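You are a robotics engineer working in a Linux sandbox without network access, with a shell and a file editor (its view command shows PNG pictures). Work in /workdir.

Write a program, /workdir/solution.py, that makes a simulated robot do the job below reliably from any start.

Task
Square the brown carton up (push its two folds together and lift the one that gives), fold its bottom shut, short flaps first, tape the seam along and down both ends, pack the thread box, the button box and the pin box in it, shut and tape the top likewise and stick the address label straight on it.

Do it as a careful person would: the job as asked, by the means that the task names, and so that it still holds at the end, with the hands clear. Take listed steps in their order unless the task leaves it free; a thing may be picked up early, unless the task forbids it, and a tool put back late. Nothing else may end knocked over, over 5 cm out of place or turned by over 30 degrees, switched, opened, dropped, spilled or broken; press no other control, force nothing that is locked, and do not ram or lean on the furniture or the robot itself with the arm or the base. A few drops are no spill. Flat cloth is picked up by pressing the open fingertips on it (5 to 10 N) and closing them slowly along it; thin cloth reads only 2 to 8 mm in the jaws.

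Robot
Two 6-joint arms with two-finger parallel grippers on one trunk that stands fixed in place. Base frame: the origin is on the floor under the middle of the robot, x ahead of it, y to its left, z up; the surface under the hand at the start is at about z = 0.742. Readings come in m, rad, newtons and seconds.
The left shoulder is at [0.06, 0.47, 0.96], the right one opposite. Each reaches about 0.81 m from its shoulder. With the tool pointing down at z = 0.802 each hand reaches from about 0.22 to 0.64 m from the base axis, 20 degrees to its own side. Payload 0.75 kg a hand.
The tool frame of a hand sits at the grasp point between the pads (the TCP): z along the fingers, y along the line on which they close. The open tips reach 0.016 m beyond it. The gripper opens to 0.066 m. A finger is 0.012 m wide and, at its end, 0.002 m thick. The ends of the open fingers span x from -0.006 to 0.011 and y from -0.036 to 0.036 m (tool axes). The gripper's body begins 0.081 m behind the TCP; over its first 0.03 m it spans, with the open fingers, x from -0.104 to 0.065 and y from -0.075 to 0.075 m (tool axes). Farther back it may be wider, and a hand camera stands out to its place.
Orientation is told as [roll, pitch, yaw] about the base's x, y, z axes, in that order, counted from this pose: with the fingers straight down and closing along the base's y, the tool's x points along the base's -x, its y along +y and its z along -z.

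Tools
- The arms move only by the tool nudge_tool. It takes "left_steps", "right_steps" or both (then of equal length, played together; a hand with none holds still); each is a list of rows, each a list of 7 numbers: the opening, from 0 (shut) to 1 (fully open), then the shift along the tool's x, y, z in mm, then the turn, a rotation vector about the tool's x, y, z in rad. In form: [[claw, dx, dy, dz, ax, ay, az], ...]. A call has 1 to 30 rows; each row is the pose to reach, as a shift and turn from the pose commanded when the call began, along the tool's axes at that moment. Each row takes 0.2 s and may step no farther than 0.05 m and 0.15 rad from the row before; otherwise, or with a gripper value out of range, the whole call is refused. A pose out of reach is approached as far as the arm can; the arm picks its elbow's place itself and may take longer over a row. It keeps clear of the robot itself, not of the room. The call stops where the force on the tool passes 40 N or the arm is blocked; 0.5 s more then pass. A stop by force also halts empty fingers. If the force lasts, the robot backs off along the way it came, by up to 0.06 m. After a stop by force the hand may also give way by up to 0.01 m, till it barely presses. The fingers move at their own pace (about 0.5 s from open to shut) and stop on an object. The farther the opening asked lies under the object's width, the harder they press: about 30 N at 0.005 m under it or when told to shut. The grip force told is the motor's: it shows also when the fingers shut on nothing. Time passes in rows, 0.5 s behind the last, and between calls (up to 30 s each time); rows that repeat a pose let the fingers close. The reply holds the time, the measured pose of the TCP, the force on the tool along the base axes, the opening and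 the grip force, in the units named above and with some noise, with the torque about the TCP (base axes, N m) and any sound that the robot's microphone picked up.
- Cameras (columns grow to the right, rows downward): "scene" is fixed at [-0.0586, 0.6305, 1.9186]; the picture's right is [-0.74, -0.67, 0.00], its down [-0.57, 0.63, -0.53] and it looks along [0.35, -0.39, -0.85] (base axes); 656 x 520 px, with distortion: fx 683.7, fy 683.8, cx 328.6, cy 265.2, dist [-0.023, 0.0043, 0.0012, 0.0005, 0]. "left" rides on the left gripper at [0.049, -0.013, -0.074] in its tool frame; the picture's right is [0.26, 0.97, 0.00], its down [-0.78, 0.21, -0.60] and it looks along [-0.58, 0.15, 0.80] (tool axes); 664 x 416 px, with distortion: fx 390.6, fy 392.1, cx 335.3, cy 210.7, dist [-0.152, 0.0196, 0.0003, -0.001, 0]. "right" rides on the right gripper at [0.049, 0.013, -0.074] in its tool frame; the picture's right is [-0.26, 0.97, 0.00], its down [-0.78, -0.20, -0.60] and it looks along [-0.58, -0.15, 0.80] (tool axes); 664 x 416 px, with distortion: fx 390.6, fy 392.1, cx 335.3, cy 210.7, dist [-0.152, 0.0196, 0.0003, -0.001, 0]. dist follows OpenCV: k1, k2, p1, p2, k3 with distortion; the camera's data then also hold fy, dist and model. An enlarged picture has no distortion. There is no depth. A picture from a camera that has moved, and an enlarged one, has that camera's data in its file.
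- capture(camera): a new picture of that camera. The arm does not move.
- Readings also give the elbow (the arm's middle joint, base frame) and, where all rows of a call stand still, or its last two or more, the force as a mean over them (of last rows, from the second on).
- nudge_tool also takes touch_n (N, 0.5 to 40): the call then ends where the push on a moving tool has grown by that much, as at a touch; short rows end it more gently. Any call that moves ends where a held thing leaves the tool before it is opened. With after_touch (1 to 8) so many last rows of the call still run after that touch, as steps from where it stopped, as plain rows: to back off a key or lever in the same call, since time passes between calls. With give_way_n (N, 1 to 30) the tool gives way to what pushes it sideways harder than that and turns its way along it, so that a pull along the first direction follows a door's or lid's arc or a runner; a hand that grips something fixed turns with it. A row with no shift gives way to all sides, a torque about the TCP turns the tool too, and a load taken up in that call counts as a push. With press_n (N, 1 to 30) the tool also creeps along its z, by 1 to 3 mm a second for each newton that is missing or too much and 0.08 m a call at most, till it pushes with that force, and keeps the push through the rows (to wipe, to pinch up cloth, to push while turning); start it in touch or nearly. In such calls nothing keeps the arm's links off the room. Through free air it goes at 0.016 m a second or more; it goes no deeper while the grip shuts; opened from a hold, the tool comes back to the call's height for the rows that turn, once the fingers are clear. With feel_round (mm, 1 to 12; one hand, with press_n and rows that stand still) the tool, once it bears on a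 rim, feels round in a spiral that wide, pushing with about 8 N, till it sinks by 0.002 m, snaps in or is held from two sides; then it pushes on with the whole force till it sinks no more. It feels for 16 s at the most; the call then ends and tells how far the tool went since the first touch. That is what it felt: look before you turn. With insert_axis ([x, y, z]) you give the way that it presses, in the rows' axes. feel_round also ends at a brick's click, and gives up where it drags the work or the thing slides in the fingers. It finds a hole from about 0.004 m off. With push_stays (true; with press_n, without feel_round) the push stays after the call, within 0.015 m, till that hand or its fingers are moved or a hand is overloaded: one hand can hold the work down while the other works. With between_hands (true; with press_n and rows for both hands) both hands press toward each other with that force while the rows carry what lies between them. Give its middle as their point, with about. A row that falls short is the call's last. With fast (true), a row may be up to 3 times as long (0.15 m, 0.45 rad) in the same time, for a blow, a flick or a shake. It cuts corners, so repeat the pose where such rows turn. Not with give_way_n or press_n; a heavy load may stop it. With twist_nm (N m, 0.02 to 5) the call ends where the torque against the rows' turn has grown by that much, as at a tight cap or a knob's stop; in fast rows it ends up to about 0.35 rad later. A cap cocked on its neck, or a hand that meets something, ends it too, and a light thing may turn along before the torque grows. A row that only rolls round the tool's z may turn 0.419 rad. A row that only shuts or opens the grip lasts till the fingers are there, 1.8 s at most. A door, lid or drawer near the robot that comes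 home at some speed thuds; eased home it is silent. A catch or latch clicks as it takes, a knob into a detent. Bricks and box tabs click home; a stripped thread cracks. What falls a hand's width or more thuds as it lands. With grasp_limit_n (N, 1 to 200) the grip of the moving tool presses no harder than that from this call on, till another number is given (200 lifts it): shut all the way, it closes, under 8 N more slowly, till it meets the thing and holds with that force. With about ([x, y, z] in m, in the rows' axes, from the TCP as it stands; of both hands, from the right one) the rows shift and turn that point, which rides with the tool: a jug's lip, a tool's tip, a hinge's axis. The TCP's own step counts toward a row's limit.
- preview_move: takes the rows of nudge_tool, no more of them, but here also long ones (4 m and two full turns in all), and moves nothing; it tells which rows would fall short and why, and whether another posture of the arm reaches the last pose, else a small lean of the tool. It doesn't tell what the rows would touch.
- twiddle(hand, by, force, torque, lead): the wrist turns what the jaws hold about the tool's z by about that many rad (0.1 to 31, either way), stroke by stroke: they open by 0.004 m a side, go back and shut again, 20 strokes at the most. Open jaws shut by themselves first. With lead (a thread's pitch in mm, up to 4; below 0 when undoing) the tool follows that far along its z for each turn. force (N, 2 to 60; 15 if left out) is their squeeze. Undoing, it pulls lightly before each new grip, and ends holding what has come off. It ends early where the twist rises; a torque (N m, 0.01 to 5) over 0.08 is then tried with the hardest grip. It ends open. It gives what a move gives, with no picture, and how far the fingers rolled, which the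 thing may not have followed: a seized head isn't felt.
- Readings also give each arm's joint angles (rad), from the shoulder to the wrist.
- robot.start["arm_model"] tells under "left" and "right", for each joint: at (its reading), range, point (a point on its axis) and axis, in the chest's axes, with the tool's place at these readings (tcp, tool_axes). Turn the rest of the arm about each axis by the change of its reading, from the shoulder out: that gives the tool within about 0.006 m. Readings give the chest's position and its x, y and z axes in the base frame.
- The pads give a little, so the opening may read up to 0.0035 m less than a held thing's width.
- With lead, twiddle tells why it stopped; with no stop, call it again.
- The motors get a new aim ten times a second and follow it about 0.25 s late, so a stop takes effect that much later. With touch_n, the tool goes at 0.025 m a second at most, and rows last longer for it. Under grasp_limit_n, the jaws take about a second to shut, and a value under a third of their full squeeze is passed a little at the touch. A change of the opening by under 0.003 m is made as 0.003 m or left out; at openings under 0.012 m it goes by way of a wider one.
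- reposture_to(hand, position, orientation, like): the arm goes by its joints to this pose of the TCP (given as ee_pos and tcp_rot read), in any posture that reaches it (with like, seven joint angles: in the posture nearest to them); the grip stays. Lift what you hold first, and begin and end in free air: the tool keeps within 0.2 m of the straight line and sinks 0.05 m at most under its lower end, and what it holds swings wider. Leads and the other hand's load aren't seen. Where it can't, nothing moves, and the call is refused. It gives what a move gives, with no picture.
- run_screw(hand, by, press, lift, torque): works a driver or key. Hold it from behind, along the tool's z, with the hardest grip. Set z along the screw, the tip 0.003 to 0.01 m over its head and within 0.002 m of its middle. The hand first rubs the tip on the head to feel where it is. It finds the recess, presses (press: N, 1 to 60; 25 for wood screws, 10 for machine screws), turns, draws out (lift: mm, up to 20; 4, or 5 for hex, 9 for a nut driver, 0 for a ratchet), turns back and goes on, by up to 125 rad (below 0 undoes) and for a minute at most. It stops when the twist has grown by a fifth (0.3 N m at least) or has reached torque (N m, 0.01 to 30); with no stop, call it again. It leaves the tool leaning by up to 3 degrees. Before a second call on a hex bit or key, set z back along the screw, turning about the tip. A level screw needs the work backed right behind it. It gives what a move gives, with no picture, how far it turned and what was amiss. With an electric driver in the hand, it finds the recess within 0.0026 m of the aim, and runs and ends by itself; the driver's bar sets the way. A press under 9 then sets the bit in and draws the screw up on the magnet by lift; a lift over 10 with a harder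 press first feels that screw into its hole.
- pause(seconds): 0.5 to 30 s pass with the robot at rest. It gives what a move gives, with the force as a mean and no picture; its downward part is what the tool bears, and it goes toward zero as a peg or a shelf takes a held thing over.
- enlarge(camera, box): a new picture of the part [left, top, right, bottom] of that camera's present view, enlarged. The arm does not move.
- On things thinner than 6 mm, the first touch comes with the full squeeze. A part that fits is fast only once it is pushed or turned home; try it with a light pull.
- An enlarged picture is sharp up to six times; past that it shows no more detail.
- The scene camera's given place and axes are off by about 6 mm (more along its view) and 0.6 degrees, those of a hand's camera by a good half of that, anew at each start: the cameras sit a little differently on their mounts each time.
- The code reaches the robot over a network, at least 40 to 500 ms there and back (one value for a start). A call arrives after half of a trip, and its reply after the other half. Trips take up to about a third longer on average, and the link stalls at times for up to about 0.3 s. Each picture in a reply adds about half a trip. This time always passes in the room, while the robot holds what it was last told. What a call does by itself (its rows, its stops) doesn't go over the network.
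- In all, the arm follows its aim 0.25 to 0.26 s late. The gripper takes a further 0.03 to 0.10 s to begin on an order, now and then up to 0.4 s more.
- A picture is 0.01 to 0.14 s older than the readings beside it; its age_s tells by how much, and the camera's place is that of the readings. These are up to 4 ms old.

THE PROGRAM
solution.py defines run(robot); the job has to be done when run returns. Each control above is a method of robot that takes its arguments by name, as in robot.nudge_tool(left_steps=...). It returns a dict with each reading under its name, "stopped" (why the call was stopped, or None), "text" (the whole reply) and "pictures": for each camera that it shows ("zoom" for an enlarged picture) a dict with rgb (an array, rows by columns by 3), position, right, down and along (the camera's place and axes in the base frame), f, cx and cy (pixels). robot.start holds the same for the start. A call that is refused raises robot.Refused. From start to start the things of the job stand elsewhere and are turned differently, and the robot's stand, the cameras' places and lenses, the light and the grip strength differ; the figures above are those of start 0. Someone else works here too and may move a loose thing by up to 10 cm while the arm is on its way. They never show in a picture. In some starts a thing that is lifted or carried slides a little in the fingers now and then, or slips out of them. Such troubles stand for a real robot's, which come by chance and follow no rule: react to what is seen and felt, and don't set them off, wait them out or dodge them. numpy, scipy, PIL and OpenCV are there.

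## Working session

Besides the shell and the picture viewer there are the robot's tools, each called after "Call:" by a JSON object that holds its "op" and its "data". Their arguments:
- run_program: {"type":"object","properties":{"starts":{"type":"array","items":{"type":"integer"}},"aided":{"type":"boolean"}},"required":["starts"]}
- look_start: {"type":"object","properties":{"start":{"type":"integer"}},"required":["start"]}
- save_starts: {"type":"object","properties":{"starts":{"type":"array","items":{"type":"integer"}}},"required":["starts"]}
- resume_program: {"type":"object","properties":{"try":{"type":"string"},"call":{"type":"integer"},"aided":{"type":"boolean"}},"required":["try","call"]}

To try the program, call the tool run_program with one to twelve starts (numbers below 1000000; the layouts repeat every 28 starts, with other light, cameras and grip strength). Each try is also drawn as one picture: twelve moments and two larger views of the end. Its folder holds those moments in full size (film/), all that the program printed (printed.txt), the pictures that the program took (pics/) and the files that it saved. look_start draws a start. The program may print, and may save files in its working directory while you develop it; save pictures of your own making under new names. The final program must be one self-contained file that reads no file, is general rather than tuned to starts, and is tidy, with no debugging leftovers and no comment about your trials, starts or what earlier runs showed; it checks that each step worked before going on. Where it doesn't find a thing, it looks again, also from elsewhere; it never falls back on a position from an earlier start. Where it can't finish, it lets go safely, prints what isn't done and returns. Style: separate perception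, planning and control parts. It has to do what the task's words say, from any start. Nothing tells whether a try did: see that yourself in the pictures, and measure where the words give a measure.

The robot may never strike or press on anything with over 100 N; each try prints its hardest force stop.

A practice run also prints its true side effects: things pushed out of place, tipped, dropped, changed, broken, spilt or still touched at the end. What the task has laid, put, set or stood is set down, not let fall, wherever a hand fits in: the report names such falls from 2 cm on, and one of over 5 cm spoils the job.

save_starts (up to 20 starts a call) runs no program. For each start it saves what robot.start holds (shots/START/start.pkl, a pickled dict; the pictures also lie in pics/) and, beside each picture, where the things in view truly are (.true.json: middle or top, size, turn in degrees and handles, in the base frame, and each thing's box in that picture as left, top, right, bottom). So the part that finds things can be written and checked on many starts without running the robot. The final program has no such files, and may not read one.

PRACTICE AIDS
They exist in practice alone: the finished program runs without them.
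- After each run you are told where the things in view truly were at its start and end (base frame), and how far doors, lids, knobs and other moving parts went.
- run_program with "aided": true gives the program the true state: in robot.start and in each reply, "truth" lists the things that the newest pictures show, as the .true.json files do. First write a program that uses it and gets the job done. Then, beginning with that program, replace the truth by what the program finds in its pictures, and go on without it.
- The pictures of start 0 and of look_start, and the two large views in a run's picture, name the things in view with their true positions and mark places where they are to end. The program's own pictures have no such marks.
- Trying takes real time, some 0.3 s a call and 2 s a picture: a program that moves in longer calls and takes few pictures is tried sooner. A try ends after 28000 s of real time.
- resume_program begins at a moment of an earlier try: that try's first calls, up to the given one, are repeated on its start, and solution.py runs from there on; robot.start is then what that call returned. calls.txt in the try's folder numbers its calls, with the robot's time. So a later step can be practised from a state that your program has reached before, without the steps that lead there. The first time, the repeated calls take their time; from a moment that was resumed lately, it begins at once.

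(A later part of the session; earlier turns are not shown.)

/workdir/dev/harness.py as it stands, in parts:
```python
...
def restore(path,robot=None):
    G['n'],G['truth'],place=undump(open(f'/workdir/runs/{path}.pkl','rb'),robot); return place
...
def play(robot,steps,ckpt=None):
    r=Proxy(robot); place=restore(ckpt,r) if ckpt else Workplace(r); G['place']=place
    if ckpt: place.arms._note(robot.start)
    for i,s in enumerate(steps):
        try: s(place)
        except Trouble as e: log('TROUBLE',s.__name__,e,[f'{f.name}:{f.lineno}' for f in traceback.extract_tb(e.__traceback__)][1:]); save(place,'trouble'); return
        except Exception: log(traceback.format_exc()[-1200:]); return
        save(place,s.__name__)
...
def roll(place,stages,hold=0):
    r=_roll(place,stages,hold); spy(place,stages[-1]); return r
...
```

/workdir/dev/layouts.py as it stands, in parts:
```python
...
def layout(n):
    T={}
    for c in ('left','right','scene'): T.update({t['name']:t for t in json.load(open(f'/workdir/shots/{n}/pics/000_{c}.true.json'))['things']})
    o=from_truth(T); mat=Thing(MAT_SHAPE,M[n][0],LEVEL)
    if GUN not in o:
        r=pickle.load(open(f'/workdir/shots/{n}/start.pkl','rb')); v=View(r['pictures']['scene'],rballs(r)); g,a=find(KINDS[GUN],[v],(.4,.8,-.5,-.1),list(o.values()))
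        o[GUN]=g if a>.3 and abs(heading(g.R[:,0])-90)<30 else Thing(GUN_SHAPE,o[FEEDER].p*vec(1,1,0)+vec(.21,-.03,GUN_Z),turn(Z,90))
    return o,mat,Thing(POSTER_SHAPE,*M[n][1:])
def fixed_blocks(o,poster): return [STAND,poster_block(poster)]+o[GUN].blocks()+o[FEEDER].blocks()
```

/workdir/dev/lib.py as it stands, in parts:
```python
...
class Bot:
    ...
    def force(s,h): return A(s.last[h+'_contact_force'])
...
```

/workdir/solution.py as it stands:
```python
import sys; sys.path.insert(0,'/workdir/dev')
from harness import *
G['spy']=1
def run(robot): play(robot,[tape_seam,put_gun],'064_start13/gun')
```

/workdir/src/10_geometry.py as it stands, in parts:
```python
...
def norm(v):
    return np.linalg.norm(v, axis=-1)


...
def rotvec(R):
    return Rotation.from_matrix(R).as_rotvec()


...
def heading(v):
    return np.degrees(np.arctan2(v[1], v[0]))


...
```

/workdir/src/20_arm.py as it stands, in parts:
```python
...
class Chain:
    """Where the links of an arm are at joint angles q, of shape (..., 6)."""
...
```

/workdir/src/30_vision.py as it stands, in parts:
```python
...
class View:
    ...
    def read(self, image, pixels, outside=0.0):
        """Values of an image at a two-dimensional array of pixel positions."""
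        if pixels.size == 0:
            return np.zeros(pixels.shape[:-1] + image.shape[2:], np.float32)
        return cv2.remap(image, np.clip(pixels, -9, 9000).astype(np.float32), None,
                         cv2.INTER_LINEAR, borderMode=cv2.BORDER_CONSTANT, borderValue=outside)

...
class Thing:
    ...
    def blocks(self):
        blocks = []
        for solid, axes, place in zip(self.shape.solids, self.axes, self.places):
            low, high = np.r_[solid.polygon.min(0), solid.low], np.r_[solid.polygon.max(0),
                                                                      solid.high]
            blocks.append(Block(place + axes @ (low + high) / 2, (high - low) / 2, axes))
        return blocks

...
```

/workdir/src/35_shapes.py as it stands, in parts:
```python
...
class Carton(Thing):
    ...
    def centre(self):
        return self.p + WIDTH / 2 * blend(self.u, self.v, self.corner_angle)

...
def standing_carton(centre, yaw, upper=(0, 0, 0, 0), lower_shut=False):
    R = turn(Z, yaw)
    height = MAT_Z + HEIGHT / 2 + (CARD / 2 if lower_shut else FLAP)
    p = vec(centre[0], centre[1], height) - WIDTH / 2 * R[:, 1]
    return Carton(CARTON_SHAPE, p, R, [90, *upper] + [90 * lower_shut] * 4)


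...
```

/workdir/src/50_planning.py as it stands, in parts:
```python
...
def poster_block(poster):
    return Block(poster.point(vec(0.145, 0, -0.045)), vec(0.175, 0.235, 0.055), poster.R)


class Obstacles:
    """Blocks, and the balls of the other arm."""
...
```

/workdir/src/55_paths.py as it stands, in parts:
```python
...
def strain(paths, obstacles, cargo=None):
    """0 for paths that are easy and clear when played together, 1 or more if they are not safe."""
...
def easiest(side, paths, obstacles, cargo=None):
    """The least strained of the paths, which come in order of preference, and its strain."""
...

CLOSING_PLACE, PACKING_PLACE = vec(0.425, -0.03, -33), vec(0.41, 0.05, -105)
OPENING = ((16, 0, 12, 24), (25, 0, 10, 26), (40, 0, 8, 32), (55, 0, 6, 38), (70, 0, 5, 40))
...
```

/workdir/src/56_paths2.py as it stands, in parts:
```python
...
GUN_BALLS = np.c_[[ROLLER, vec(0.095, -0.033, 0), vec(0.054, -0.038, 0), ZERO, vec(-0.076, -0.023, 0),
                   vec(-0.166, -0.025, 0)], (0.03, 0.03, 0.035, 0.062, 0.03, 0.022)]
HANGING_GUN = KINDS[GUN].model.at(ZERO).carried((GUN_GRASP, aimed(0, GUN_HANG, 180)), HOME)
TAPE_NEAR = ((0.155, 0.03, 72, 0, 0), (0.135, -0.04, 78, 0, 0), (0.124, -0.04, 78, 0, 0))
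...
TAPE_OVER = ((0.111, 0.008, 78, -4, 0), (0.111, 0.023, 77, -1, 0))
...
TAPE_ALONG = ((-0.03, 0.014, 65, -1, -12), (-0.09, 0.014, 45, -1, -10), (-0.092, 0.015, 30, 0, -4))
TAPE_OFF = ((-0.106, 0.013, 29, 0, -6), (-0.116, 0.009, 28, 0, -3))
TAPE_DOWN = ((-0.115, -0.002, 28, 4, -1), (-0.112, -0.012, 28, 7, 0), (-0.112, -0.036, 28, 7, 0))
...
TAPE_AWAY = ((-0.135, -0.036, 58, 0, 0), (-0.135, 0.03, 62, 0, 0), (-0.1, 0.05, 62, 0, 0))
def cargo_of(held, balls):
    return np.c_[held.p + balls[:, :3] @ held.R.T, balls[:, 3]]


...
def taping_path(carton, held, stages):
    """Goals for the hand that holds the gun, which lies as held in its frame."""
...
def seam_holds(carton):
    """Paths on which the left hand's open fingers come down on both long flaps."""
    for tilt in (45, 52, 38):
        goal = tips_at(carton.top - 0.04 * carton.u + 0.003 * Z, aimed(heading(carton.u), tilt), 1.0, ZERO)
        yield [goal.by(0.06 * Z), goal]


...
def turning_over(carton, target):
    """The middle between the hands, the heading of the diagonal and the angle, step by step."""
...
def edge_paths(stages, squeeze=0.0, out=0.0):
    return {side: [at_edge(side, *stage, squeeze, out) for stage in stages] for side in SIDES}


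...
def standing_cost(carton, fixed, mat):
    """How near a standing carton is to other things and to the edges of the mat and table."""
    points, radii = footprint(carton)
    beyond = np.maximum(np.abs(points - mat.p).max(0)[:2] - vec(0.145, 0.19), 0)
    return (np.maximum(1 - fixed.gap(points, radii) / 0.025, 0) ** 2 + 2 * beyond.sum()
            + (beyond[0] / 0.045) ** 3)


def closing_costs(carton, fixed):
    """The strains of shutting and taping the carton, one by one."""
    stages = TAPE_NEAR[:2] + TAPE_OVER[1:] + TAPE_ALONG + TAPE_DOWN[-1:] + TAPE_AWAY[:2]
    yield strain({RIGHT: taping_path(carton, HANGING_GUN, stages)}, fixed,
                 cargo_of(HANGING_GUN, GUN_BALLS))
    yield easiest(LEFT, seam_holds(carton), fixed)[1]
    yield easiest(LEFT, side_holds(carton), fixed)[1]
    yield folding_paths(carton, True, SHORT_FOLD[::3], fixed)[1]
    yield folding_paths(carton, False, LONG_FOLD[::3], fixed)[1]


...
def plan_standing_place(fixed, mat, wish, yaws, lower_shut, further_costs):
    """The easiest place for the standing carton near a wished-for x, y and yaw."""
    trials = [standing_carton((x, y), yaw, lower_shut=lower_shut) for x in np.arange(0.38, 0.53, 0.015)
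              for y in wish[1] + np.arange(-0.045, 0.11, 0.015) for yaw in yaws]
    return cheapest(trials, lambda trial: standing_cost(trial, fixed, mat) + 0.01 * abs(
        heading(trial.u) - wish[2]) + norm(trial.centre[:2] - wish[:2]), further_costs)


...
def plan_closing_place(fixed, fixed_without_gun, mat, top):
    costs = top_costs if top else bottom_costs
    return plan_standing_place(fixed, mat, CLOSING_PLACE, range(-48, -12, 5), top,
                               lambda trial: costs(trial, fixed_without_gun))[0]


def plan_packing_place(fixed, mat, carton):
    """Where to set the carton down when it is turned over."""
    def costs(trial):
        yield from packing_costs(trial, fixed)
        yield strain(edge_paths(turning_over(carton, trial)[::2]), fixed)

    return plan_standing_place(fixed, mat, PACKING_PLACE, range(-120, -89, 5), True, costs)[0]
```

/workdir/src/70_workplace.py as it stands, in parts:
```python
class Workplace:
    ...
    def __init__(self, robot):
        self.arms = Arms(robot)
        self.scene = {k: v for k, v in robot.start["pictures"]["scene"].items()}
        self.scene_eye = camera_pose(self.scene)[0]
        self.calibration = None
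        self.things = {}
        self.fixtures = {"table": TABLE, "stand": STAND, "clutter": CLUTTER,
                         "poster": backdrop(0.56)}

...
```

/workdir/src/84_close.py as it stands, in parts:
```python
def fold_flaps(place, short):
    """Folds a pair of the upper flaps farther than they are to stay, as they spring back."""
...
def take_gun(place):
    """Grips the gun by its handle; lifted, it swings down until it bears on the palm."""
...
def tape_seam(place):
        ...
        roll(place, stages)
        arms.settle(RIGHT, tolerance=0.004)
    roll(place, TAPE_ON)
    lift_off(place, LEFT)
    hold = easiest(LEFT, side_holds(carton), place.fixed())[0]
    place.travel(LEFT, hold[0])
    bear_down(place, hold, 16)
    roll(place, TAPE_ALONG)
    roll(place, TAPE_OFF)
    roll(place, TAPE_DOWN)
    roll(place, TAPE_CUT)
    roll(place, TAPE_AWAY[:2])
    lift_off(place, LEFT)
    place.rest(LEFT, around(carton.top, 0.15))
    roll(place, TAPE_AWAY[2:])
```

```bash
cd /workdir; cat dev/steps.py | sed -n 1,400p; cat dev/exp_label.py; cat runs/048_start15/solution.py
```

```text
from plan import *
def st(b,tag,pic=False,rad=.17):
    b.zoom(A([.43,0,.88]),rad) if pic else b.cap(); b.show(tag); b.angles(); note(b)
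FAKE=os.getcwd()=='/tmp/fake'
def frame(b):
    if FAKE and 'C' in b.mem: return b.mem['C']
    return carton(b)
def stand_up(b,C,yaw):
    a,u,v,th,_=tube(b); note(b)
    if FAKE: a,u,v,th=A([.4647,.18,.7454]),-Y,X,83
    roof=a+.05*u+.14*wall(u,th); R=zy(v,Z); G=tip(roof-.033*v,R)
    route(b,'left',G-.11*v,R,.5); b.settle('left')
    b.go(left=(G,R),v=.02); b.go(left=(G,R,0),hold=3); b.go(left=(G+.07*Z,R),v=.02)
    u=Rz(yaw)[:,0]; v=np.cross(Z,u); R2=zy(-Z,v); G2=tip(C+.07*v-.033*u+.151*Z,R2)
    P=lerp((G+.07*Z,R),(G2+.025*Z,R2),2); b.go(left=[(P[0][0]+.03*Z,P[0][1]),P[1]]); b.settle('left')
    b.go(left=(G2+.005*Z,R2),v=.01)
    b.go(left=(None,None,.4),hold=3); b.go(left=[(G2+.04*Z,rv(-.25*v)@R2),(G2+.11*Z,rv(-.5*v)@R2)])
    b.mem['C']=(C+.167*Z,u,v)
def short_flaps(b,end='bottom'):
    C,u,v=frame(b); N={'left':u,'right':-u}; LEAN={'left':0,'right':-11}
    SK=[f'brown carton {h} {end} flap' for h in SH]
    def at(h,ang,r,tilt,g,F=0):
        t=np.radians(ang); n=N[h]
        return (*padpose(h,C-.1017*n-.004*Z+.02*v,n,ang,r,tilt,g,LEAN[h]),F*(np.cos(t)*n-np.sin(t)*Z))
    def both(L,**k):
        W={h:[at(h,*a) for a in L] for h in SH}; check(b,str(L[-1]),SK,**W); b.go(**W,**k)
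    for h in SH: route(b,h,*at(h,-12,.088,22,.7)[:3])
    b.settle('left','right'); both([(-16,.055,22,.7)]); st(b,'ready')
    both([(0,.053,22,.7),(20,.053,22,.7,3),(45,.052,22,.7,4)],v=.01); st(b,'45')
    both([(70,.05,22,.5,4),(90,.046,22,.2,4),(115,.042,20,0,5),(135,.04,15,0,5),(160,.036,12,0,6)],v=.01); b.call('pause',seconds=15); st(b,'deep',1)
    both([(135,.04,15,0,3),(110,.04,20,0,0),(80,.04,22,0),(45,.06,22,0),(20,.11,22,0)]); st(b,'back',1)
def long_flaps(b,end='bottom'):
    C,u,v=frame(b); N={'left':-v,'right':v}; LEAN={'left':-22,'right':0}
    SK=[f'brown carton {h} {end} flap' for h in ('front','back','left','right')]
    def at(h,ang,r,tilt,g,F=0):
        t=np.radians(ang); n=N[h]
        return (*padpose(h,C-.0717*n,n,ang,r,tilt,g,LEAN[h]),F*(np.cos(t)*n-np.sin(t)*Z))
    def both(L,**k):
        W={h:[at(h,*a) for a in L] for h in SH}; check(b,str(L[-1]),SK,**W); b.go(**W,**k)
    for h in SH: route(b,h,*at(h,-10,.095,30,.7)[:3])
    b.settle('left','right'); both([(-16,.052,30,.7)]); st(b,'ready')
    both([(0,.05,30,.7),(25,.05,30,.7,4)],v=.01); st(b,'25',1); both([(45,.05,35,.5,5)],v=.01); st(b,'45')
    both([(70,.048,38,.3,5),(92,.045,38,.1,6)],v=.01); b.call('pause',seconds=12); st(b,'90',1)
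    both([(70,.048,38,.1,2),(40,.05,35,.1,0),(10,.08,35,.1)]); st(b,'back',1)
GR=A([[.753,.049,.6562],[.0721,-.9974,-.0082],[.654,.0535,-.7546]]); GR=rv(lg(GR)); GP=A([.1635,.0568,.1197])
GUNBALLS=A([[0,0,0,.03],[-.009,.025,0,.03],[-.05,.02,0,.035],[-.104,.058,0,.062],[-.18,.035,0,.03],[-.27,.033,0,.022]])
def gun_at(b,P,w,beta): R=gunR(w,beta)@b.mem['gR'].T; return P-R@b.mem['gp'],R
def hold_gun(b,gR,gp):
    b.mem['gR'],b.mem['gp']=gR,gp; b.mem['atright']=gp; b.mem['upright']=(gR[:,2],-.25); LOAD['right']=(.45,gp+gR@[-.11,.05,0]); b.mem['heldright']=np.c_[gp+GUNBALLS[:,:3]@gR.T,GUNBALLS[:,3]]
def gun_state(b,tag,learn=False):
    b.cap(); T=b.truth(); t=T.get('blue tape gun'); b.show(tag,'right'); p,R=b.pose('right'); b.angles()
    if t and not FAKE:
        P,Q=gun_pose(t,R@b.mem['gR']); C,u,v=b.mem['C']
        log('      roller uvz',(A([u,v,Z])@(P-C)*1000).round(),'inhand',np.degrees(lg(b.mem['gR'].T@R.T@Q)).round(0),'axis',np.degrees(A([u,Z])@Q[:,2]).round(),'beta',np.degrees(np.arctan2(-Q[2,0],Q[:,0]@u)).round(),[(k,x['centre'],x.get('size')) for k,x in T.items() if 'tape' in k and 'gun' not in k])
        if learn: hold_gun(b,R.T@Q,R.T@(P-p))
def take_gun(b,G,yaw):
    R=ori(yaw,24,180); P=G+Rz(yaw)@[-.052,-.0175,0]; P[2]=.762
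    route(b,'right',P+.07*Z,R,.6); b.go(right=(P+.02*Z,R)); b.settle('right'); b.go(right=(P,R),v=.01); b.go(right=(None,None,0),hold=4); b.mem['gunhome']=(P,R)
    LOAD['right']=(.45,A([.05,0,.03])); b.by('right',.15*Z,v=.005); hold_gun(b,GR,GP-.01*GR[:,0]); b.mem['boxes'].pop('blue tape gun',0)
def hold_both(b,s=-.04,F=9):
    C,u,v=b.mem['C']; R=ori(head(u),45,0); P=tip(C+s*u+.003*Z,R)
    route(b,'left',P+.06*Z,R,1.); b.settle('left'); b.go(left=[(P+.03*Z,R,1,0*Z),(P,R,1,-5*Z),(P,R,1,-F*Z)],v=.01)
def put_gun(b):
    P,R=b.mem['gunhome']; route(b,'right',P+.15*Z,R); b.mem['atright']=np.zeros(3); b.go(right=(P+.11*Z,R),v=.01); b.go(right=(P,R),v=.005); LOAD['right']=(0,np.zeros(3)); b.mem.pop('atright'); b.mem.pop('heldright'); b.mem.pop('upright')
    b.go(right=(P,R,.6),hold=3); b.go(right=(P+.08*Z,R)); b.cap(); note(b)
def vpose(h,H,phi,th,opt,g=.7,F=0,out=0):
    """open jaws round a vertical edge; phi: heading of the diagonal from left to right, th: turn about it"""
    d=Rz(phi)[:,0]; n=d if h=='left' else -d; Q=rv(np.radians(th)*d)
    roll,t0,t1,off=opt; c=np.cos(np.radians(th)); R=Rz(off)@Q@ori(head(n),90-(90-(t0 if c>0 else t1))*c,roll)
    return tip(H-n*(.1265-.033*g+out),R),R,g,F*n
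def flip_path(H0,phi0,H1,phi1,sgn,rolls,F=8):
    K=[(H0+(0,0,z),phi0,0) for z in (0,.02,.04,.06)]
    top=.742+.185
    for t in np.linspace(0,1,19)[1:]:
        H=H0+(H1-H0)*t; H[2]=np.interp(t,[0,.15,.5,.75,1],[H0[2]+.06,top,top,top-.02,H1[2]+.07]); K.append((H,phi0+(phi1-phi0)*t,sgn*180*t))
    K+=[(H1+(0,0,z),phi1,sgn*180) for z in (.045,.02,0)]
    return {h:[vpose(h,H,p,t,rolls[h],F=F) for H,p,t in K] for h in SH}
def pack(b,name,su,th0,th1,zmin,e=.018,dp=.014,pic=True):
    C,u,v=frame(b); b.cap(); t=b.truth()[name]; L,W,Hh=t['size']; c=A(t['centre']); az=head(c-SH['left']); best=None
    for hd in (t['yaw'],t['yaw']+180):
        for th in range(th0,20,3):
            Rb=Rz(hd); R=ori(hd,th,0); P=tip(c+Rb@[L/2-e,0,Hh/2-dp],R); q=ikp('left',P+.06*Z,R)
            if q is not None and q[2]>.5 and abs(q[5])<2.9:
                cost=th+3*abs(q[5])
                if best is None or cost<best[0]: best=(cost,Rb,R,P,th)
                break
    _,Rb,R,P,th0=best
    route(b,'left',P+.06*Z,R,1.); b.go(left=(P+.035*Z,R)); b.settle('left'); b.go(left=(P,R),v=.01); b.go(left=(P,R,0),hold=6,grasp_limit_n=12); b.show('gripped','left')
    b.go(left=[(P+.03*Z,R),(P+.06*Z,R)],v=.015); b.mem['boxes'].pop(name)
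    oc,oR=R.T@(c-P),R.T@Rb; b.mem['heldleft']=A([[*(oc+oR@[s*(L/2-.025),0,0]),.038] for s in (-1,1)])
    def at(z,pitch,k):
        R=Rz(head(v))@Rx(-25*su*k)@ori(0,pitch,0); P=C+.034*v+su*k*.05*u; P[2]=z; return P,R
    P1,R1=at(0,th1,1); z1=max(zmin,.749-(R1@oc)[2]+np.abs((R1@oR)[2])@[L/2,W/2,Hh/2]); log(name,'th0',th0,'tcp z',z1,'touch',.749-(R1@oc)[2]+np.abs((R1@oR)[2])@[L/2,W/2,Hh/2])
    route(b,'left',*at(1.01,th1+15,0)); b.settle('left')
    def S(tag):
        b.zoom(C,.17) if pic else b.cap(); b.show(tag,'left'); b.angles(); t=b.truth().get(name)
        if t: log('      box uvz',(A([u,v,Z])@(A(t['centre'])-C)*1000).round(),t['yaw'],t['tilt'])
    b.go(left=[at(.93,th1,0),at(.87,th1-5,0)],v=.02); S('in')
    b.go(left=[at(.845,th1-3,.3),at(z1+.008,th1,1),at(z1,th1,1)],v=.008,w=.06); S('down'); b.go(left=(None,None,min(1,(W+.012)/.066)),hold=3); b.mem.pop('heldleft')
    b.go(left=[at(z1+.025,th1,.8),at(.88,th1,.3),at(.95,th1+10,0)],v=.02); S('out')
def drag(b,C1,yaw1,h='left'):
    C,u,v=frame(b); n=max(2,int(abs(yaw1-head(u))/10)+1); W=[]
    for t in np.linspace(0,1,n):
        w=Rz(head(u)+(yaw1-head(u))*t)[:,0]; R=ori(head(w),0,-90); P=C+(A([*C1,C[2]])-C)*t-.0983*w+.025*Z; W.append((P,R))
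    P,R=W[0]; check(b,'drag',[k for k in room(b) if 'carton' in k],left=W); route(b,h,P+.075*Z,R,.7); b.settle(h); b.go(left=(P,R),v=.015); b.go(left=(P,R,0),hold=4,grasp_limit_n=200)
    b.go(left=[(P+.004*Z,R) for P,R in W],v=.012,w=.06); b.go(left=W[-1]); b.go(left=(None,None,.6),hold=2); b.by(h,.08*Z); st(b,'dragged',1)
    if FAKE: b.mem['C']=(A([*C1,C[2]]),w,np.cross(Z,w)); b.mem['boxes']={k:x for k,x in b.mem['boxes'].items() if 'carton' not in k}
def tape(b):
    C,u,v=b.mem['C']; w=head(v)
    def at(s,z,be,F=(0,0)): return (*gun_at(b,C+s*u+z*Z,w,be),0,F[0]*u+F[1]*Z)
    def G(tag,L,pic=0,learn=False,**k):
        check(b,tag,[k for k in room(b) if 'carton' in k],right=L); b.go(right=L,v=.006,w=.05,**k); gun_state(b,tag,learn)
        if pic: b.zoom(C-.03*u,.17)
    route(b,'right',*at(.16,.03,80)[:2]); gun_state(b,'carried',True); G('near',[at(.14,-.045,88)],0,True); G('near',[at(.13,-.05,88)],1,True); b.save('near')
    G('wall',[at(.118,-.05,88),at(.116,-.05,88,(-7,0)),at(.116,-.002,88,(-7,0))],hold=2)
    G('corner',[at(.115,.008,88,(-4,0)),at(.112,.022,86,(-1,0))])
    G('in',[at(.088,.022,84)])
    G('top',[at(.085,.014,82,(0,-12)),at(.02,.014,80,(0,-12))],1)
    b.go(left=(None,None,1,0*Z)); b.by('left',.06*Z)
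    R=within('left',C+.055*v+.05*Z,ori(head(-v),40,-90)); P=tip(C+.055*v+.003*Z,R)
    route(b,'left',P+.05*Z,R,0); b.settle('left'); b.go(left=[(P+.02*Z,R,0,0*Z),(P,R,0,-5*Z),(P,R,0,-16*Z)],v=.01)
    G('far',[at(-.085,.014,70,(0,-12))]); G('turn',[at(-.088,.015,30,(0,-3))]); b.save('turn')
    G('round',[at(-.104,.013,27,(0,-6)),at(-.111,.007,25,(3,-5)),at(-.114,-.006,22,(6,-3))])
    G('down',[at(-.114,-.02,20,(7,0)),at(-.114,-.045,20,(7,0))])
    G('cut',[at(-.114,-.045,50,(6,0))],1); G('up',[at(-.135,-.045,56),at(-.135,.03,70)])
    b.go(left=(None,None,0,0*Z)); b.by('left',.06*Z); route(b,'left',A([.35,.4,1.0]),R0); G('back',[at(-.1,.05,70),at(.1,.05,60)],1)
def lab(b,tag,P,rad=.1):
    b.zoom(P,rad); b.show(tag,'right'); t=b.truth().get('address label'); log('     ',t and {k:t[k] for k in ('centre','yaw','tilt','size','foot_top_z')})
def take_label(b,c,yaw,t=50,depth=.014,roll=90):
    l=Rz(yaw+90)[:,0]; R=ori(head(l),90-t,roll); P=tip(c-(.05-depth)*l,R)
    check(b,'label',right=[(P,R,1.)]); route(b,'right',P+.05*Z,R,1.); b.settle('right'); b.cap('right'); b.go(right=(P,R),v=.01); b.settle('right'); lab(b,'at',c); b.cap('right')
    b.go(right=(P,R,.3),hold=2); lab(b,'half',c); b.go(right=(P,R,0),hold=4); lab(b,'shut',c); b.cap('right')
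    return P,R,l
import sys; sys.path.insert(0,'/workdir/dev')
from steps import *
def run(robot):
    b=Bot(robot,'/workdir/runs/056_start15/laid.pkl'); C,u,v=b.mem['C']; C=C+.002*Z
    def at(s,z,t,g=0): R=ori(head(u)+4,90-t,-90); return tip(C+s*u-.03*v+z*Z,R),R,g
    def G(tag,L,**k):
        check(b,tag,right=L); b.go(right=L,v=.004,w=.06,**k); lab(b,tag,C,.13); b.angles()
    a=C-.022*v; R=within('left',a+.05*Z+.04*u,ori(head(-v),40,-90)); on=lambda s,z,F=0: (tip(a+s*u+z*Z,R),R,0,-F*Z)
    route(b,'left',*on(-.005,.05)[:3],room_m=.012); b.settle('left'); b.go(left=[on(-.005,.02),on(-.005,0,4),on(-.005,0,12)],v=.01); check(b,'l',left=[on(-.005,0)]); lab(b,'held',C,.13); b.show('')
    G('open',[at(-.031,.010,22,.15)],hold=3)
    for s in (-.04,-.05,-.06,-.07): G(f'back{s}',[at(s,.010,22,.15)])
    b.cap('right'); b.save('free')
    b.go(left=on(-.04,0,8),v=.005); lab(b,'wipe',C,.13); G('up',[at(-.085,.05,30,.15)]); b.go(left=on(.042,0,8),v=.005); b.go(left=on(.042,0,0)); b.go(left=on(.042,.06,0)); lab(b,'end',C,.13)
import sys; sys.path.insert(0,'/workdir/dev')
from steps import *
def run(robot):
    b=Bot(robot,'/workdir/runs/047_start15/put.pkl'); C,u,v=b.mem['C']
    H0=C.copy(); H0[2]=.85; H1=A([.42,0,.806]); p0=head(u)-35; O={'left':(180,58,45,-15),'right':(180,45,45,0)}
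    def at(out,F=0): return {h:[vpose(h,H0,p0,0,O[h],F=F,out=out)] for h in SH}
    def S(tag,pic=1):
        b.zoom(C-.0*Z,.24) if pic else b.cap(); b.show(tag); b.angles(); T=b.truth(); log('    ',[(k[13:],t['centre']) for k,t in T.items() if 'bottom' in k][:2])
    for h in SH: route(b,h,*at(.045)[h][0][:3])
    b.go(**at(.012)); b.settle('left','right'); S('near',0); b.save('near')
    b.go(**at(0),v=.004); b.go(**at(0,9),hold=2); S('squeeze')
    W=flip_path(H0,p0,H1,-75,1,O,9); n=len(W['left'])
    for a,e in ((0,4),(4,9),(9,13),(13,17),(17,22),(22,n)):
        b.go(**{h:W[h][a:e] for h in SH},v=.012,w=.07); S(f'{e}')
    for F,out in ((0,0),(0,.05)): b.go(**{h:[vpose(h,H1,-75,180,O[h],F=F,out=out)] for h in SH},v=.01)
    S('free'); b.save('flipped')
```

```bash
cd /workdir; cat dev/layouts.py; cat dev/build.py; cat dev/vis.py; cat solution.py; dev/L 1 '^$' 40
```

```text
import sys; sys.path.insert(0,'/workdir/dev')
from vis import *
M=pickle.load(open('/workdir/dev/mats.pkl','rb'))
def from_truth(T):
    o={}
    if 'brown carton' in T: t=T['brown carton']; o[CARTON]=lying_carton(*t['centre'][:2],t['yaw'])
    for k in BOX_SIZES:
        if k in T: o[k]=Thing(BOX_SHAPES[k],vec(*T[k]['centre']),turn(Z,T[k]['yaw']))
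    if 'address label' in T: t=T['address label']; o[FEEDER]=Thing(FEEDER_SHAPE,vec(*t['centre'][:2],LABEL_Z),turn(Z,t['yaw']+90))
    if 'blue tape gun' in T: t=T['blue tape gun']; R=turn(Z,t['yaw']); o[GUN]=Thing(GUN_SHAPE,vec(*t['centre'])+R@vec(.037,.0075,0),R)
    return o
def layout(n):
    T={}
    for c in ('left','right','scene'): T.update({t['name']:t for t in json.load(open(f'/workdir/shots/{n}/pics/000_{c}.true.json'))['things']})
    o=from_truth(T); mat=Thing(MAT_SHAPE,M[n][0],LEVEL)
    if GUN not in o:
        r=pickle.load(open(f'/workdir/shots/{n}/start.pkl','rb')); v=View(r['pictures']['scene'],rballs(r)); g,a=find(KINDS[GUN],[v],(.4,.8,-.5,-.1),list(o.values()))
        o[GUN]=g if a>.3 and abs(heading(g.R[:,0])-90)<30 else Thing(GUN_SHAPE,o[FEEDER].p*vec(1,1,0)+vec(.21,-.03,GUN_Z),turn(Z,90))
    return o,mat,Thing(POSTER_SHAPE,*M[n][1:])
def fixed_blocks(o,poster): return [STAND,poster_block(poster)]+o[GUN].blocks()+o[FEEDER].blocks()
"""concatenates src/*.py; 'load()' execs them with true file names"""
import glob,types,sys
def files(): return sorted(glob.glob('/workdir/src/*.py'))
def text(): return '\n\n\n'.join(open(f).read().strip('\n') for f in files())+'\n'
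def load(name='sol'):
    m=types.ModuleType(name); sys.modules[name]=m
    for f in files(): exec(compile(open(f).read(),f,'exec'),m.__dict__)
    return m
if __name__=='__main__': open('/workdir/solution.py','w').write(text())
import sys; sys.path.insert(0,'/workdir/dev')
import build,pickle,json,time,glob,os; build.load()
from sol import *
np.set_printoptions(precision=4,suppress=True,linewidth=200)
def draw(view,things,others=(),hid=True):
    im=view.rgb.clip(0,255).astype('u1').copy()
    if hid: im[view.hidden>.5]=im[view.hidden>.5]//2+np.array([0,0,40],'u1')
    for t in things:
        o=Outline(t,view,[x for x in others if x is not t])
        for p,f in zip(o.pixels,o.free): cv2.circle(im,(int(p[0]*16),int(p[1]*16)),22,(255,0,255) if f else (0,255,255),-1,cv2.LINE_AA,4)
    return im
def sheet(ims,cols,w=520,h=None,out='/workdir/view/a.png'):
    h=h or int(w*.72); I=[]
    for im in ims:
        s=min(w/im.shape[1],h/im.shape[0]); x=cv2.resize(im,None,fx=s,fy=s,interpolation=cv2.INTER_AREA); c=np.zeros((h,w,3),'u1'); c[:min(h,x.shape[0]),:min(w,x.shape[1])]=x[:h,:w]; I.append(c)
    I+=[I[0]*0]*(-len(I)%cols); cv2.imwrite(out,np.vstack([np.hstack(I[i:i+cols]) for i in range(0,len(I),cols)])[...,::-1])
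def rq(r,h): return np.delete(r[h+'_joint angles'],2)*(vec(-1,1,1,-1,1,-1) if h=='left' else 1)
def rballs(r):
    b=[Chain(h,rq(r,h)).silhouette(r[h+'_grip_width']/JAW) for h in SIDES]; return np.vstack([x[0] for x in b]),np.concatenate([x[1] for x in b])
import sys; sys.path.insert(0,'/workdir/dev')
from harness import *
G['spy']=1
def run(robot): play(robot,[tape_seam,put_gun],'064_start13/gun')
== 069_start13
[272] track [ 0.428 -0.008  0.861] -34 [89. 50. 86. 51. 84.] 0.82
[272]    true (array([ 0.425, -0.007,  0.861]), -34.0) Kbf=52 fbf=53 ftf=2 lbf=88 rbf=88 rw=88 ([0.383, -0.065, 0.861], -34.0, 90)
[274]   settle 2 [(array([-3., -1.,  6.]), array([0., 0., 0.]))]
[275] bear [ 0.0013 -0.0027  0.0034]
[277] gun 0.58 [ 3. -2. -8.] [-0.  2. -0.]
[279]   roll (0.124, -0.04, 78, 0, 0) at [123.   1. -41.] true [120.  -1. -43.] rot [-1.   0.2 -0.2] [0.384, -0.064, 0.861] F [ 6. 22. -0.] g 21.8 q2 1.08
[279]   settle 0 [(array([-0.,  1., -1.]), array([-0.,  1., -1.]))]
[280] heard rip
[281]   roll (0.109, -0.002, 78, -7, 0) at [95.  3. -3.] true [112.   3.  -3.] rot [ 0.9 -0.   5.8] [0.384, -0.064, 0.861] F [  2. -18. -12.] g 23.0 q2 0.95
[283]   roll (0.111, 0.023, 77, -1, 0) at [100.   3.  25.] true [100.   4.  22.] rot [2.3 0.3 0.6] [0.384, -0.064, 0.861] F [-1. -7. -6.] g 21.8 q2 0.81
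[284]   settle 1 [(array([-7.,  9.,  2.]), array([ 1., -2., -0.]))]
[286]   roll (0.088, 0.021, 77, -1, 0) at [86.  2. 21.] true [86. -0. 18.] rot [ 0.2 -0.   0.5] [0.384, -0.064, 0.861] F [ 5. 25.  5.] g 21.8 q2 0.88
[286]   settle 0 [(array([-1.,  2., -0.]), array([-1.,  2., -0.]))]
[287] heard rip, rip
[288]   roll (0.035, 0.014, 77, -1, -12) at [46.  1. 17.] true [47. -2. 14.] rot [ 0.4 -0.6  0.7] [0.384, -0.064, 0.861] F [ 3. 13. 10.] g 21.8 q2 0.98
[290] heard rip
[293]   settle 3 [(array([-1.,  1., -3.]), array([ 0.,  1., -1.]))]
[294] bear [ 0.0007  0.0028 -0.0027]
[295] heard rip, rip, rip
[296] heard rip, rip
[297]   roll (-0.092, 0.015, 30, 0, -4) at [-87.   0.  13.] true [-86.  -4.  12.] rot [0.7 0.1 0.4] [0.384, -0.064, 0.861] F [ 14. -17.  -5.] g 21.8 q2 0.58
[297] TROUBLE tape_seam the right hand cannot reach [0.212 0.146 1.045] ['tape_seam:120', 'roll:90', 'roll:92', 'move:144', 'commands:62']
[297] CKPT trouble t=0 real=99
```

```bash
cd /workdir; cat > /tmp/r.py <<'E'
import sys; sys.path.insert(0,'/workdir/dev')
from harness import *
pl=restore('064_start13/gun'); pl2=restore('069_start13/trouble')
held=pl2.arms[RIGHT].held
print(held.p,HANGING_GUN.p,np.degrees(rotvec(HANGING_GUN.R.T@held.R)))
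fx=Obstacles([STAND])
def span(c,st,h=held):
    P=taping_path(c,h,st); return [norm(g.p-.2*g.R[:,2]-SHOULDER[RIGHT]) for g in P]
for x in (.39,.425,.46):
  for y in (-.07,-.04,-.01,.02):
    o=f'{x} {y:5.2f}'
    for yaw in (-40,-33,-27,-20,-13):
        c=standing_carton((x,y),yaw)
        a=max(span(c,TAPE_NEAR+TAPE_UP+TAPE_OVER)); b=max(span(c,TAPE_OFF+TAPE_DOWN)); b2=max(span(c,[(-.116,.009,36,0,0)]))
        cs=list(closing_costs(c,fx))
        o+=f' | {a*1000:.0f} {b*1000:.0f} {b2*1000:.0f} {sum(cs[1:]):.1f}'
    print(o)
for q2 in (.5,.65,.8,.9,1.0,1.1): print(q2,norm(Chain(RIGHT,vec(0,0,q2,0,1,0)).wrist-SHOULDER[RIGHT]))
E
python3 /tmp/r.py
```

```text
[ 0.0637 -0.0235  0.0671] [ 0.0648 -0.025   0.0615] [-0.2752  1.8821 -0.0579]
0.39 -0.07 | 515 591 583 0.0 | 526 547 541 0.0 | 536 507 504 0.0 | 548 460 461 0.0 | 562 413 417 0.1
0.39 -0.04 | 531 620 611 0.0 | 541 575 569 0.0 | 550 536 532 0.0 | 563 488 488 0.1 | 577 440 444 0.1
0.39 -0.01 | 547 649 639 0.1 | 557 604 597 0.1 | 567 564 559 0.1 | 579 516 515 0.1 | 593 468 471 0.1
0.39  0.02 | 565 678 668 0.1 | 574 633 625 0.1 | 584 593 588 0.1 | 596 544 543 0.1 | 609 495 498 0.1
0.425 -0.07 | 537 589 581 0.0 | 548 543 538 0.0 | 559 502 501 0.0 | 572 454 457 0.0 | 586 406 413 0.0
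0.425 -0.04 | 552 618 610 0.0 | 563 572 566 0.0 | 573 531 529 0.0 | 586 483 484 0.0 | 600 434 440 0.1
0.425 -0.01 | 568 647 638 0.0 | 578 600 595 0.0 | 588 559 557 0.0 | 601 511 512 0.1 | 616 462 467 0.1
0.425  0.02 | 585 676 667 0.1 | 595 629 623 0.1 | 605 588 585 0.1 | 618 539 540 0.1 | 632 490 494 0.1
0.46 -0.07 | 560 588 582 0.0 | 572 541 538 0.0 | 583 500 500 0.0 | 597 451 456 0.0 | 612 403 412 0.1
0.46 -0.04 | 574 617 610 0.0 | 586 570 566 0.0 | 597 528 528 0.0 | 610 479 483 0.0 | 625 430 439 0.1
0.46 -0.01 | 590 646 639 0.0 | 601 599 595 0.0 | 612 557 556 0.0 | 625 508 511 0.0 | 640 458 466 0.1
0.46  0.02 | 606 676 668 0.1 | 617 628 623 0.0 | 628 586 584 0.0 | 641 537 539 0.0 | 655 487 493 0.1
0.5 0.5988159058791097
0.65 0.590260216832916
0.8 0.5783862082256216
0.9 0.5686589125954956
1.0 0.5575104338038196
1.1 0.5449686475413903
```

```bash
cd /workdir; python3 - <<'E'
import re
p='src/56_paths2.py'; s=open(p).read()
old=s[s.index("def closing_costs"):s.index("    yield easiest(LEFT, seam_holds(carton), fixed)[1]")]
new='''def gun_stretch(carton, held):
    """0 if the arm stays well bent all along the seam, 1 if it gets too straight to feel force."""
    path = taping_path(carton, held, TAPE_NEAR + TAPE_OVER + TAPE_OFF + TAPE_DOWN)
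    span = max(norm(goal.p - HAND_LENGTH * goal.R[:, 2] - SHOULDER[RIGHT]) for goal in path)
    return max((span - 0.55) / 0.038, 0) ** 2


def closing_costs(carton, fixed):
    """The strains of shutting and taping the carton, one by one."""
    yield gun_stretch(carton, HANGING_GUN)
    stages = TAPE_NEAR[:2] + TAPE_OVER[1:] + TAPE_ALONG + TAPE_DOWN[-1:] + TAPE_AWAY[:2]
    yield strain({RIGHT: taping_path(carton, HANGING_GUN, stages)}, fixed,
                 cargo_of(HANGING_GUN, GUN_BALLS))
'''
s=s.replace(old,new).replace("range(-48, -12, 5), top","range(-42, -12, 3), top").replace("wish[1] + np.arange(-0.045, 0.11, 0.015)","wish[1] + np.arange(-0.045, 0.12, 0.015)")
open(p,'w').write(s)
p='src/55_paths.py'; s=open(p).read()
s=s.replace("vec(0.425, -0.03, -33)","vec(0.41, -0.04, -30)")
open(p,'w').write(s)
E
cat > /tmp/r.py <<'E'
import sys; sys.path.insert(0,'/workdir/dev')
from layouts import *
for n in range(28):
    o,mat,poster=layout(n); t=time.time()
    fx=Obstacles(fixed_blocks(o,poster)); fw=Obstacles([STAND,poster_block(poster)]+o[FEEDER].blocks())
    out=f'{n:2d} mat {mat.p[:2].round(3)} feeder {o[FEEDER].p[:2].round(2)} {heading(o[FEEDER].R[:,0]):.0f}'
    for top in (False,True):
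        c=plan_closing_place(fx,fw,mat,top); cs=[standing_cost(c,fx,mat)]+list((top_costs if top else bottom_costs)(c,fw))
        out+=f' | {c.centre[:2].round(3)} {heading(c.u):.0f} '+' '.join(f'{v:.1f}'.lstrip('0') for v in cs)
        if not top: c0=c
    p=plan_packing_place(fx,mat,c0)
    print(out,'|',p.centre[:2].round(3),round(heading(p.u)),round(strain(edge_paths(turning_over(c0,p)[::2]),fx),1),f'{time.time()-t:.0f}s')
E
python3 /tmp/r.py
```

```text
 0 mat [0.434 0.031] feeder [ 0.34 -0.24] 0 | [ 0.41 -0.04] -30 .0 .0 .0 .0 .0 .0 .0 .0 | [ 0.425 -0.055] -24 .0 .0 .0 .0 .0 .0 .0 .0 | [0.41 0.05] -105 0.0 1s
 1 mat [0.403 0.076] feeder [ 0.34 -0.2 ] -13 | [ 0.395 -0.025] -27 .0 .0 .0 .0 .0 .0 .0 .1 | [ 0.41 -0.04] -21 .1 .0 .0 .0 .0 .0 .0 .1 | [0.395 0.065] -105 0.0 2s
 2 mat [ 0.432 -0.009] feeder [ 0.32 -0.28] -20 | [ 0.41 -0.04] -30 .0 .0 .0 .0 .0 .0 .0 .0 | [ 0.44  -0.085] -30 .0 .0 .0 .0 .0 .0 .0 .0 | [0.41 0.05] -105 0.0 1s
 3 mat [0.406 0.053] feeder [ 0.32 -0.25] 1 | [ 0.41 -0.04] -30 .0 .0 .0 .0 .0 .0 .0 .0 | [ 0.425 -0.055] -24 .1 .0 .0 .0 .0 .0 .0 .0 | [0.41 0.05] -105 0.0 2s
 4 mat [ 0.478 -0.01 ] feeder [ 0.38 -0.33] 4 | [ 0.455 -0.085] -33 .0 .0 .0 .0 .0 .0 .0 .0 | [ 0.455 -0.085] -27 .0 .0 .0 .0 .0 .0 .0 .0 | [0.44  0.035] -110 0.0 1s
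 5 mat [0.408 0.053] feeder [ 0.35 -0.28] 20 | [ 0.41 -0.04] -30 .0 .0 .0 .0 .0 .0 .0 .0 | [ 0.41 -0.04] -21 .0 .0 .0 .0 .0 .0 .0 .1 | [0.41 0.05] -105 0.0 2s
 6 mat [0.411 0.096] feeder [ 0.34 -0.19] 0 | [ 0.395 -0.01 ] -27 .1 .0 .1 .0 .0 .0 .0 .1 | [ 0.41  -0.025] -18 .1 .0 .0 .0 .0 .0 .0 .1 | [0.41  0.035] -105 0.0 2s
 7 mat [0.52  0.056] feeder [ 0.46 -0.25] 21 | [ 0.47 -0.04] -36 .8 .0 .7 .0 .0 .0 .0 .0 | [ 0.47  -0.055] -21 .5 .0 .3 .0 .0 .0 .0 .0 | [0.47  0.065] -120 0.0 3s
 8 mat [0.516 0.048] feeder [ 0.41 -0.27] 7 | [ 0.47 -0.07] -36 .3 .0 .2 .0 .0 .0 .0 .0 | [ 0.485 -0.085] -27 .1 .0 .0 .0 .0 .0 .0 .0 | [0.47 0.05] -120 0.0 3s
 9 mat [0.41  0.054] feeder [ 0.34 -0.24] 0 | [ 0.41 -0.04] -30 .0 .0 .0 .0 .0 .0 .0 .0 | [ 0.41 -0.04] -21 .0 .0 .0 .0 .0 .0 .0 .1 | [0.41 0.05] -105 0.0 2s
10 mat [0.369 0.114] feeder [ 0.31 -0.23] 2 | [ 0.395 -0.04 ] -30 .2 .0 .0 .0 .0 .0 .0 .0 | [ 0.395 -0.055] -24 .2 .0 .0 .0 .0 .0 .0 .1 | [0.41 0.05] -105 0.0 2s
11 mat [0.405 0.056] feeder [ 0.32 -0.25] -24 | [ 0.41 -0.04] -30 .0 .0 .0 .0 .0 .0 .0 .0 | [ 0.41 -0.04] -21 .0 .0 .0 .0 .0 .0 .0 .1 | [0.41 0.05] -105 0.0 2s
12 mat [0.365 0.006] feeder [ 0.31 -0.33] 3 | [ 0.38 -0.07] -30 .0 .0 .0 .0 .0 .0 .0 .0 | [ 0.38 -0.07] -30 .0 .0 .0 .0 .0 .0 .0 .1 | [0.41 0.05] -105 0.0 1s
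13 mat [0.419 0.113] feeder [ 0.34 -0.19] -27 | [ 0.41 -0.04] -30 .2 .0 .0 .0 .0 .0 .0 .0 | [ 0.41 -0.04] -21 .1 .0 .0 .0 .0 .0 .0 .1 | [0.41 0.05] -105 0.0 2s
14 mat [0.417 0.15 ] feeder [ 0.31 -0.17] 1 | [ 0.395 -0.01 ] -27 .3 .0 .1 .0 .0 .0 .0 .1 | [ 0.41 -0.01] -15 .1 .0 .1 .0 .0 .0 .0 .1 | [0.38 0.08] -105 0.0 3s
15 mat [ 0.454 -0.007] feeder [ 0.35 -0.32] -8 | [ 0.44  -0.085] -30 .0 .0 .0 .0 .0 .0 .0 .0 | [ 0.44  -0.085] -30 .0 .0 .0 .0 .0 .0 .0 .0 | [0.41  0.035] -105 0.0 1s
16 mat [0.411 0.102] feeder [ 0.35 -0.19] -6 | [ 0.38 -0.01] -27 .1 .0 .0 .0 .0 .0 .0 .1 | [ 0.41  -0.025] -18 .1 .0 .0 .0 .0 .0 .0 .1 | [0.38 0.08] -105 0.0 3s
17 mat [0.425 0.164] feeder [ 0.32 -0.18] -16 | [ 0.41  -0.025] -30 .2 .0 .1 .0 .0 .0 .0 .0 | [ 0.41 -0.04] -21 .2 .0 .0 .0 .0 .0 .0 .1 | [0.38  0.095] -105 0.0 3s
18 mat [0.411 0.05 ] feeder [ 0.31 -0.28] 12 | [ 0.41 -0.04] -30 .0 .0 .0 .0 .0 .0 .0 .0 | [ 0.425 -0.055] -24 .0 .0 .0 .0 .0 .0 .0 .0 | [0.41 0.05] -105 0.0 2s
19 mat [0.433 0.069] feeder [ 0.32 -0.22] -19 | [ 0.41 -0.04] -30 .1 .0 .0 .0 .0 .0 .0 .0 | [ 0.425 -0.055] -24 .1 .0 .0 .0 .0 .0 .0 .0 | [0.41 0.05] -105 0.0 2s
20 mat [0.408 0.057] feeder [ 0.33 -0.24] -29 | [ 0.41 -0.04] -30 .0 .0 .0 .0 .0 .0 .0 .0 | [ 0.425 -0.055] -24 .1 .0 .0 .0 .0 .0 .0 .0 | [0.41 0.05] -105 0.0 2s
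21 mat [0.516 0.037] feeder [ 0.41 -0.27] 15 | [ 0.47 -0.07] -36 .4 .0 .2 .0 .0 .0 .0 .0 | [ 0.485 -0.085] -27 .1 .0 .0 .0 .0 .0 .0 .0 | [0.47 0.05] -120 0.0 3s
22 mat [0.422 0.047] feeder [ 0.33 -0.28] -14 | [ 0.41 -0.04] -30 .0 .0 .0 .0 .0 .0 .0 .0 | [ 0.425 -0.055] -24 .0 .0 .0 .0 .0 .0 .0 .0 | [0.41 0.05] -105 0.0 2s
23 mat [0.391 0.026] feeder [ 0.34 -0.29] 0 | [ 0.41 -0.04] -30 .0 .0 .0 .0 .0 .0 .0 .0 | [ 0.41  -0.055] -24 .0 .0 .0 .0 .0 .0 .0 .0 | [0.41 0.05] -105 0.0 1s
24 mat [0.521 0.06 ] feeder [ 0.41 -0.25] 4 | [ 0.485 -0.055] -36 .2 .0 .8 .0 .0 .0 .0 .0 | [ 0.485 -0.07 ] -24 .2 .0 .2 .0 .0 .0 .0 .0 | [0.47 0.05] -120 0.0 3s
25 mat [ 0.472 -0.002] feeder [ 0.37 -0.32] 16 | [ 0.44  -0.085] -30 .0 .0 .0 .0 .0 .0 .0 .0 | [ 0.455 -0.085] -27 .0 .0 .0 .0 .0 .0 .0 .0 | [0.425 0.05 ] -110 0.0 2s
26 mat [ 0.413 -0.   ] feeder [ 0.32 -0.31] -12 | [ 0.41 -0.04] -30 .0 .0 .0 .0 .0 .0 .0 .0 | [ 0.425 -0.07 ] -27 .0 .0 .0 .0 .0 .0 .0 .0 | [0.41 0.05] -105 0.0 1s
27 mat [0.423 0.05 ] feeder [ 0.36 -0.25] 9 | [ 0.41 -0.04] -30 .0 .0 .0 .0 .0 .0 .0 .0 | [ 0.425 -0.055] -24 .0 .0 .0 .0 .0 .0 .0 .0 | [0.41 0.05] -105 0.0 2s
```

```bash
cd /workdir; python3 - <<'E'
p='src/70_workplace.py'; s=open(p).read()
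s=s.replace("        self.things = {}\n","        self.things = {}\n        self.gun_grasp = self.gun_home = None\n")
open(p,'w').write(s)
p='src/84_close.py'; s=open(p).read()
s=s.replace("    roll(place, TAPE_OFF)\n","    roll(place, TAPE_OFF)\n")
open(p,'w').write(s)
E
cat > solution.py <<'E'
import sys; sys.path.insert(0,'/workdir/dev')
from harness import *
G['spy']=1
def short(p): fold_flaps(p,True)
def long(p): fold_flaps(p,False)
def gun(p):
    for _ in range(3):
        if p.arms[RIGHT].held is None: take_gun(p)
def run(robot): play(robot,[stand_up,short,long,gun,tape_seam,put_gun],'062_start13/square_up')
E
```

```text
(no output)
```

Call:
{"op": "resume_program", "data": {"try": "062_start13", "call": 199, "aided": true}}

```text
start 13: the program ran to its end; ended at 773 s after 120 calls; force stops 0; side effects: none; picture: runs/070_start13/film.png
truly, at the start (base frame, m): brown carton middle [0.397, 0.148, 0.744], turned 2.0 degrees; thread box middle [0.38, 0.367, 0.757], turned -45.0 degrees; brown carton inside top [0.398, 0.106, 0.815], turned 2.0 degrees; button box middle [0.61, 0.355, 0.756], turned -111.0 degrees; pin box middle [0.405, 0.516, 0.753], turned 100.0 degrees; address label middle [0.338, -0.191, 0.815], turned -117.0 degrees; brown carton left bottom flap middle [0.369, 0.067, 0.75], turned to 0.0 degrees (shut 90.0, open 0.0); brown carton front bottom flap middle [0.399, 0.064, 0.744], turned to 0.0 degrees (shut 90.0, open 0.0); brown carton left wall middle [0.367, 0.147, 0.75], turned to 2.0 degrees (shut 90.0, open 0.0); label feeder middle [0.368, -0.206, 0.777], turned -117.0 degrees; brown carton left top flap middle [0.364, 0.227, 0.75], turned to 0.0 degrees (shut 90.0, open 0.0); brown carton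 front top flap middle [0.394, 0.232, 0.744], turned to 0.0 degrees (shut 90.0, open 0.0); brown carton back top flap middle [0.534, 0.236, 0.753], turned to 0.0 degrees (shut 90.0, open 0.0); brown carton back bottom flap middle [0.539, 0.068, 0.753], turned to 0.0 degrees (shut 90.0, open 0.0); brown carton back wall middle [0.536, 0.152, 0.753], turned to 178.0 degrees (shut 90.0, open 0.0); brown carton right bottom flap middle [0.569, 0.073, 0.746], turned to -0.0 degrees (shut 90.0, open 0.0)
truly, at the end (base frame, m): brown carton middle [0.383, -0.092, 0.861], turned -29.0 degrees; thread box middle [0.32, 0.381, 0.757], turned 14.0 degrees; brown carton inside top [0.417, -0.03, 0.903], turned -29.0 degrees; button box middle [0.595, 0.389, 0.756], turned -171.0 degrees; pin box middle [0.405, 0.516, 0.753], turned 100.0 degrees; address label middle [0.338, -0.191, 0.815], turned -117.0 degrees; blue tape gun middle [0.545, -0.307, 0.769], turned 92.0 degrees; label feeder middle [0.368, -0.206, 0.777], turned -117.0 degrees; brown carton right wall middle [0.507, -0.079, 0.861], turned to 89.7 degrees (shut 90.0, open 0.0); brown carton right top flap middle [0.507, -0.079, 0.781], turned to 0.0 degrees (shut 90.0, open 0.0); brown carton right bottom flap middle [0.475, -0.062, 0.905], turned to 90.0 degrees (shut 90.0, open 0.0); brown carton front top flap middle [0.383, -0.092, 0.777], turned to 0.2 degrees (shut 90.0, open 0.0); cuff block middle [0.635, -0.67, 0.753], turned -8.0 degrees; brown carton front bottom flap middle [0.4, -0.061, 0.909], turned to 90.3 degrees (shut 90.0, open 0.0); brown carton back bottom flap middle [0.435, 0.002, 0.909], turned to 90.3 degrees (shut 90.0, open 0.0); brown carton back wall middle [0.452, 0.033, 0.861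], turned to 90.3 degrees (shut 90.0, open 0.0)
truly, parts that move: brown carton left bottom flap turns from 90 (shut) to 0 (open) degrees: 0 at the start, 0 to 144.4 on the way, 90 at the end; brown carton front bottom flap turns from 90 (shut) to 0 (open) degrees: 0 at the start, 0 to 90.3 on the way, 90.3 at the end; brown carton left wall turns from 90 (shut) to 0 (open) degrees: 2 at the start, 2 to 91.3 on the way, 89.7 at the end; brown carton left top flap turns from 90 (shut) to 0 (open) degrees: 0 at the start, 0 to 0 on the way, -0 at the end; brown carton front top flap turns from 90 (shut) to 0 (open) degrees: 0 at the start, -0.3 to 2.9 on the way, 0.2 at the end; brown carton back top flap turns from 90 (shut) to 0 (open) degrees: 0 at the start, -0.2 to 3.9 on the way, 1.3 at the end; brown carton back bottom flap turns from 90 (shut) to 0 (open) degrees: 0 at the start, 0 to 90.3 on the way, 90.3 at the end; brown carton back wall turns from 90 (shut) to 0 (open) degrees: 178 at the start, 88.7 to 178 on the way, 90.3 at the end
```

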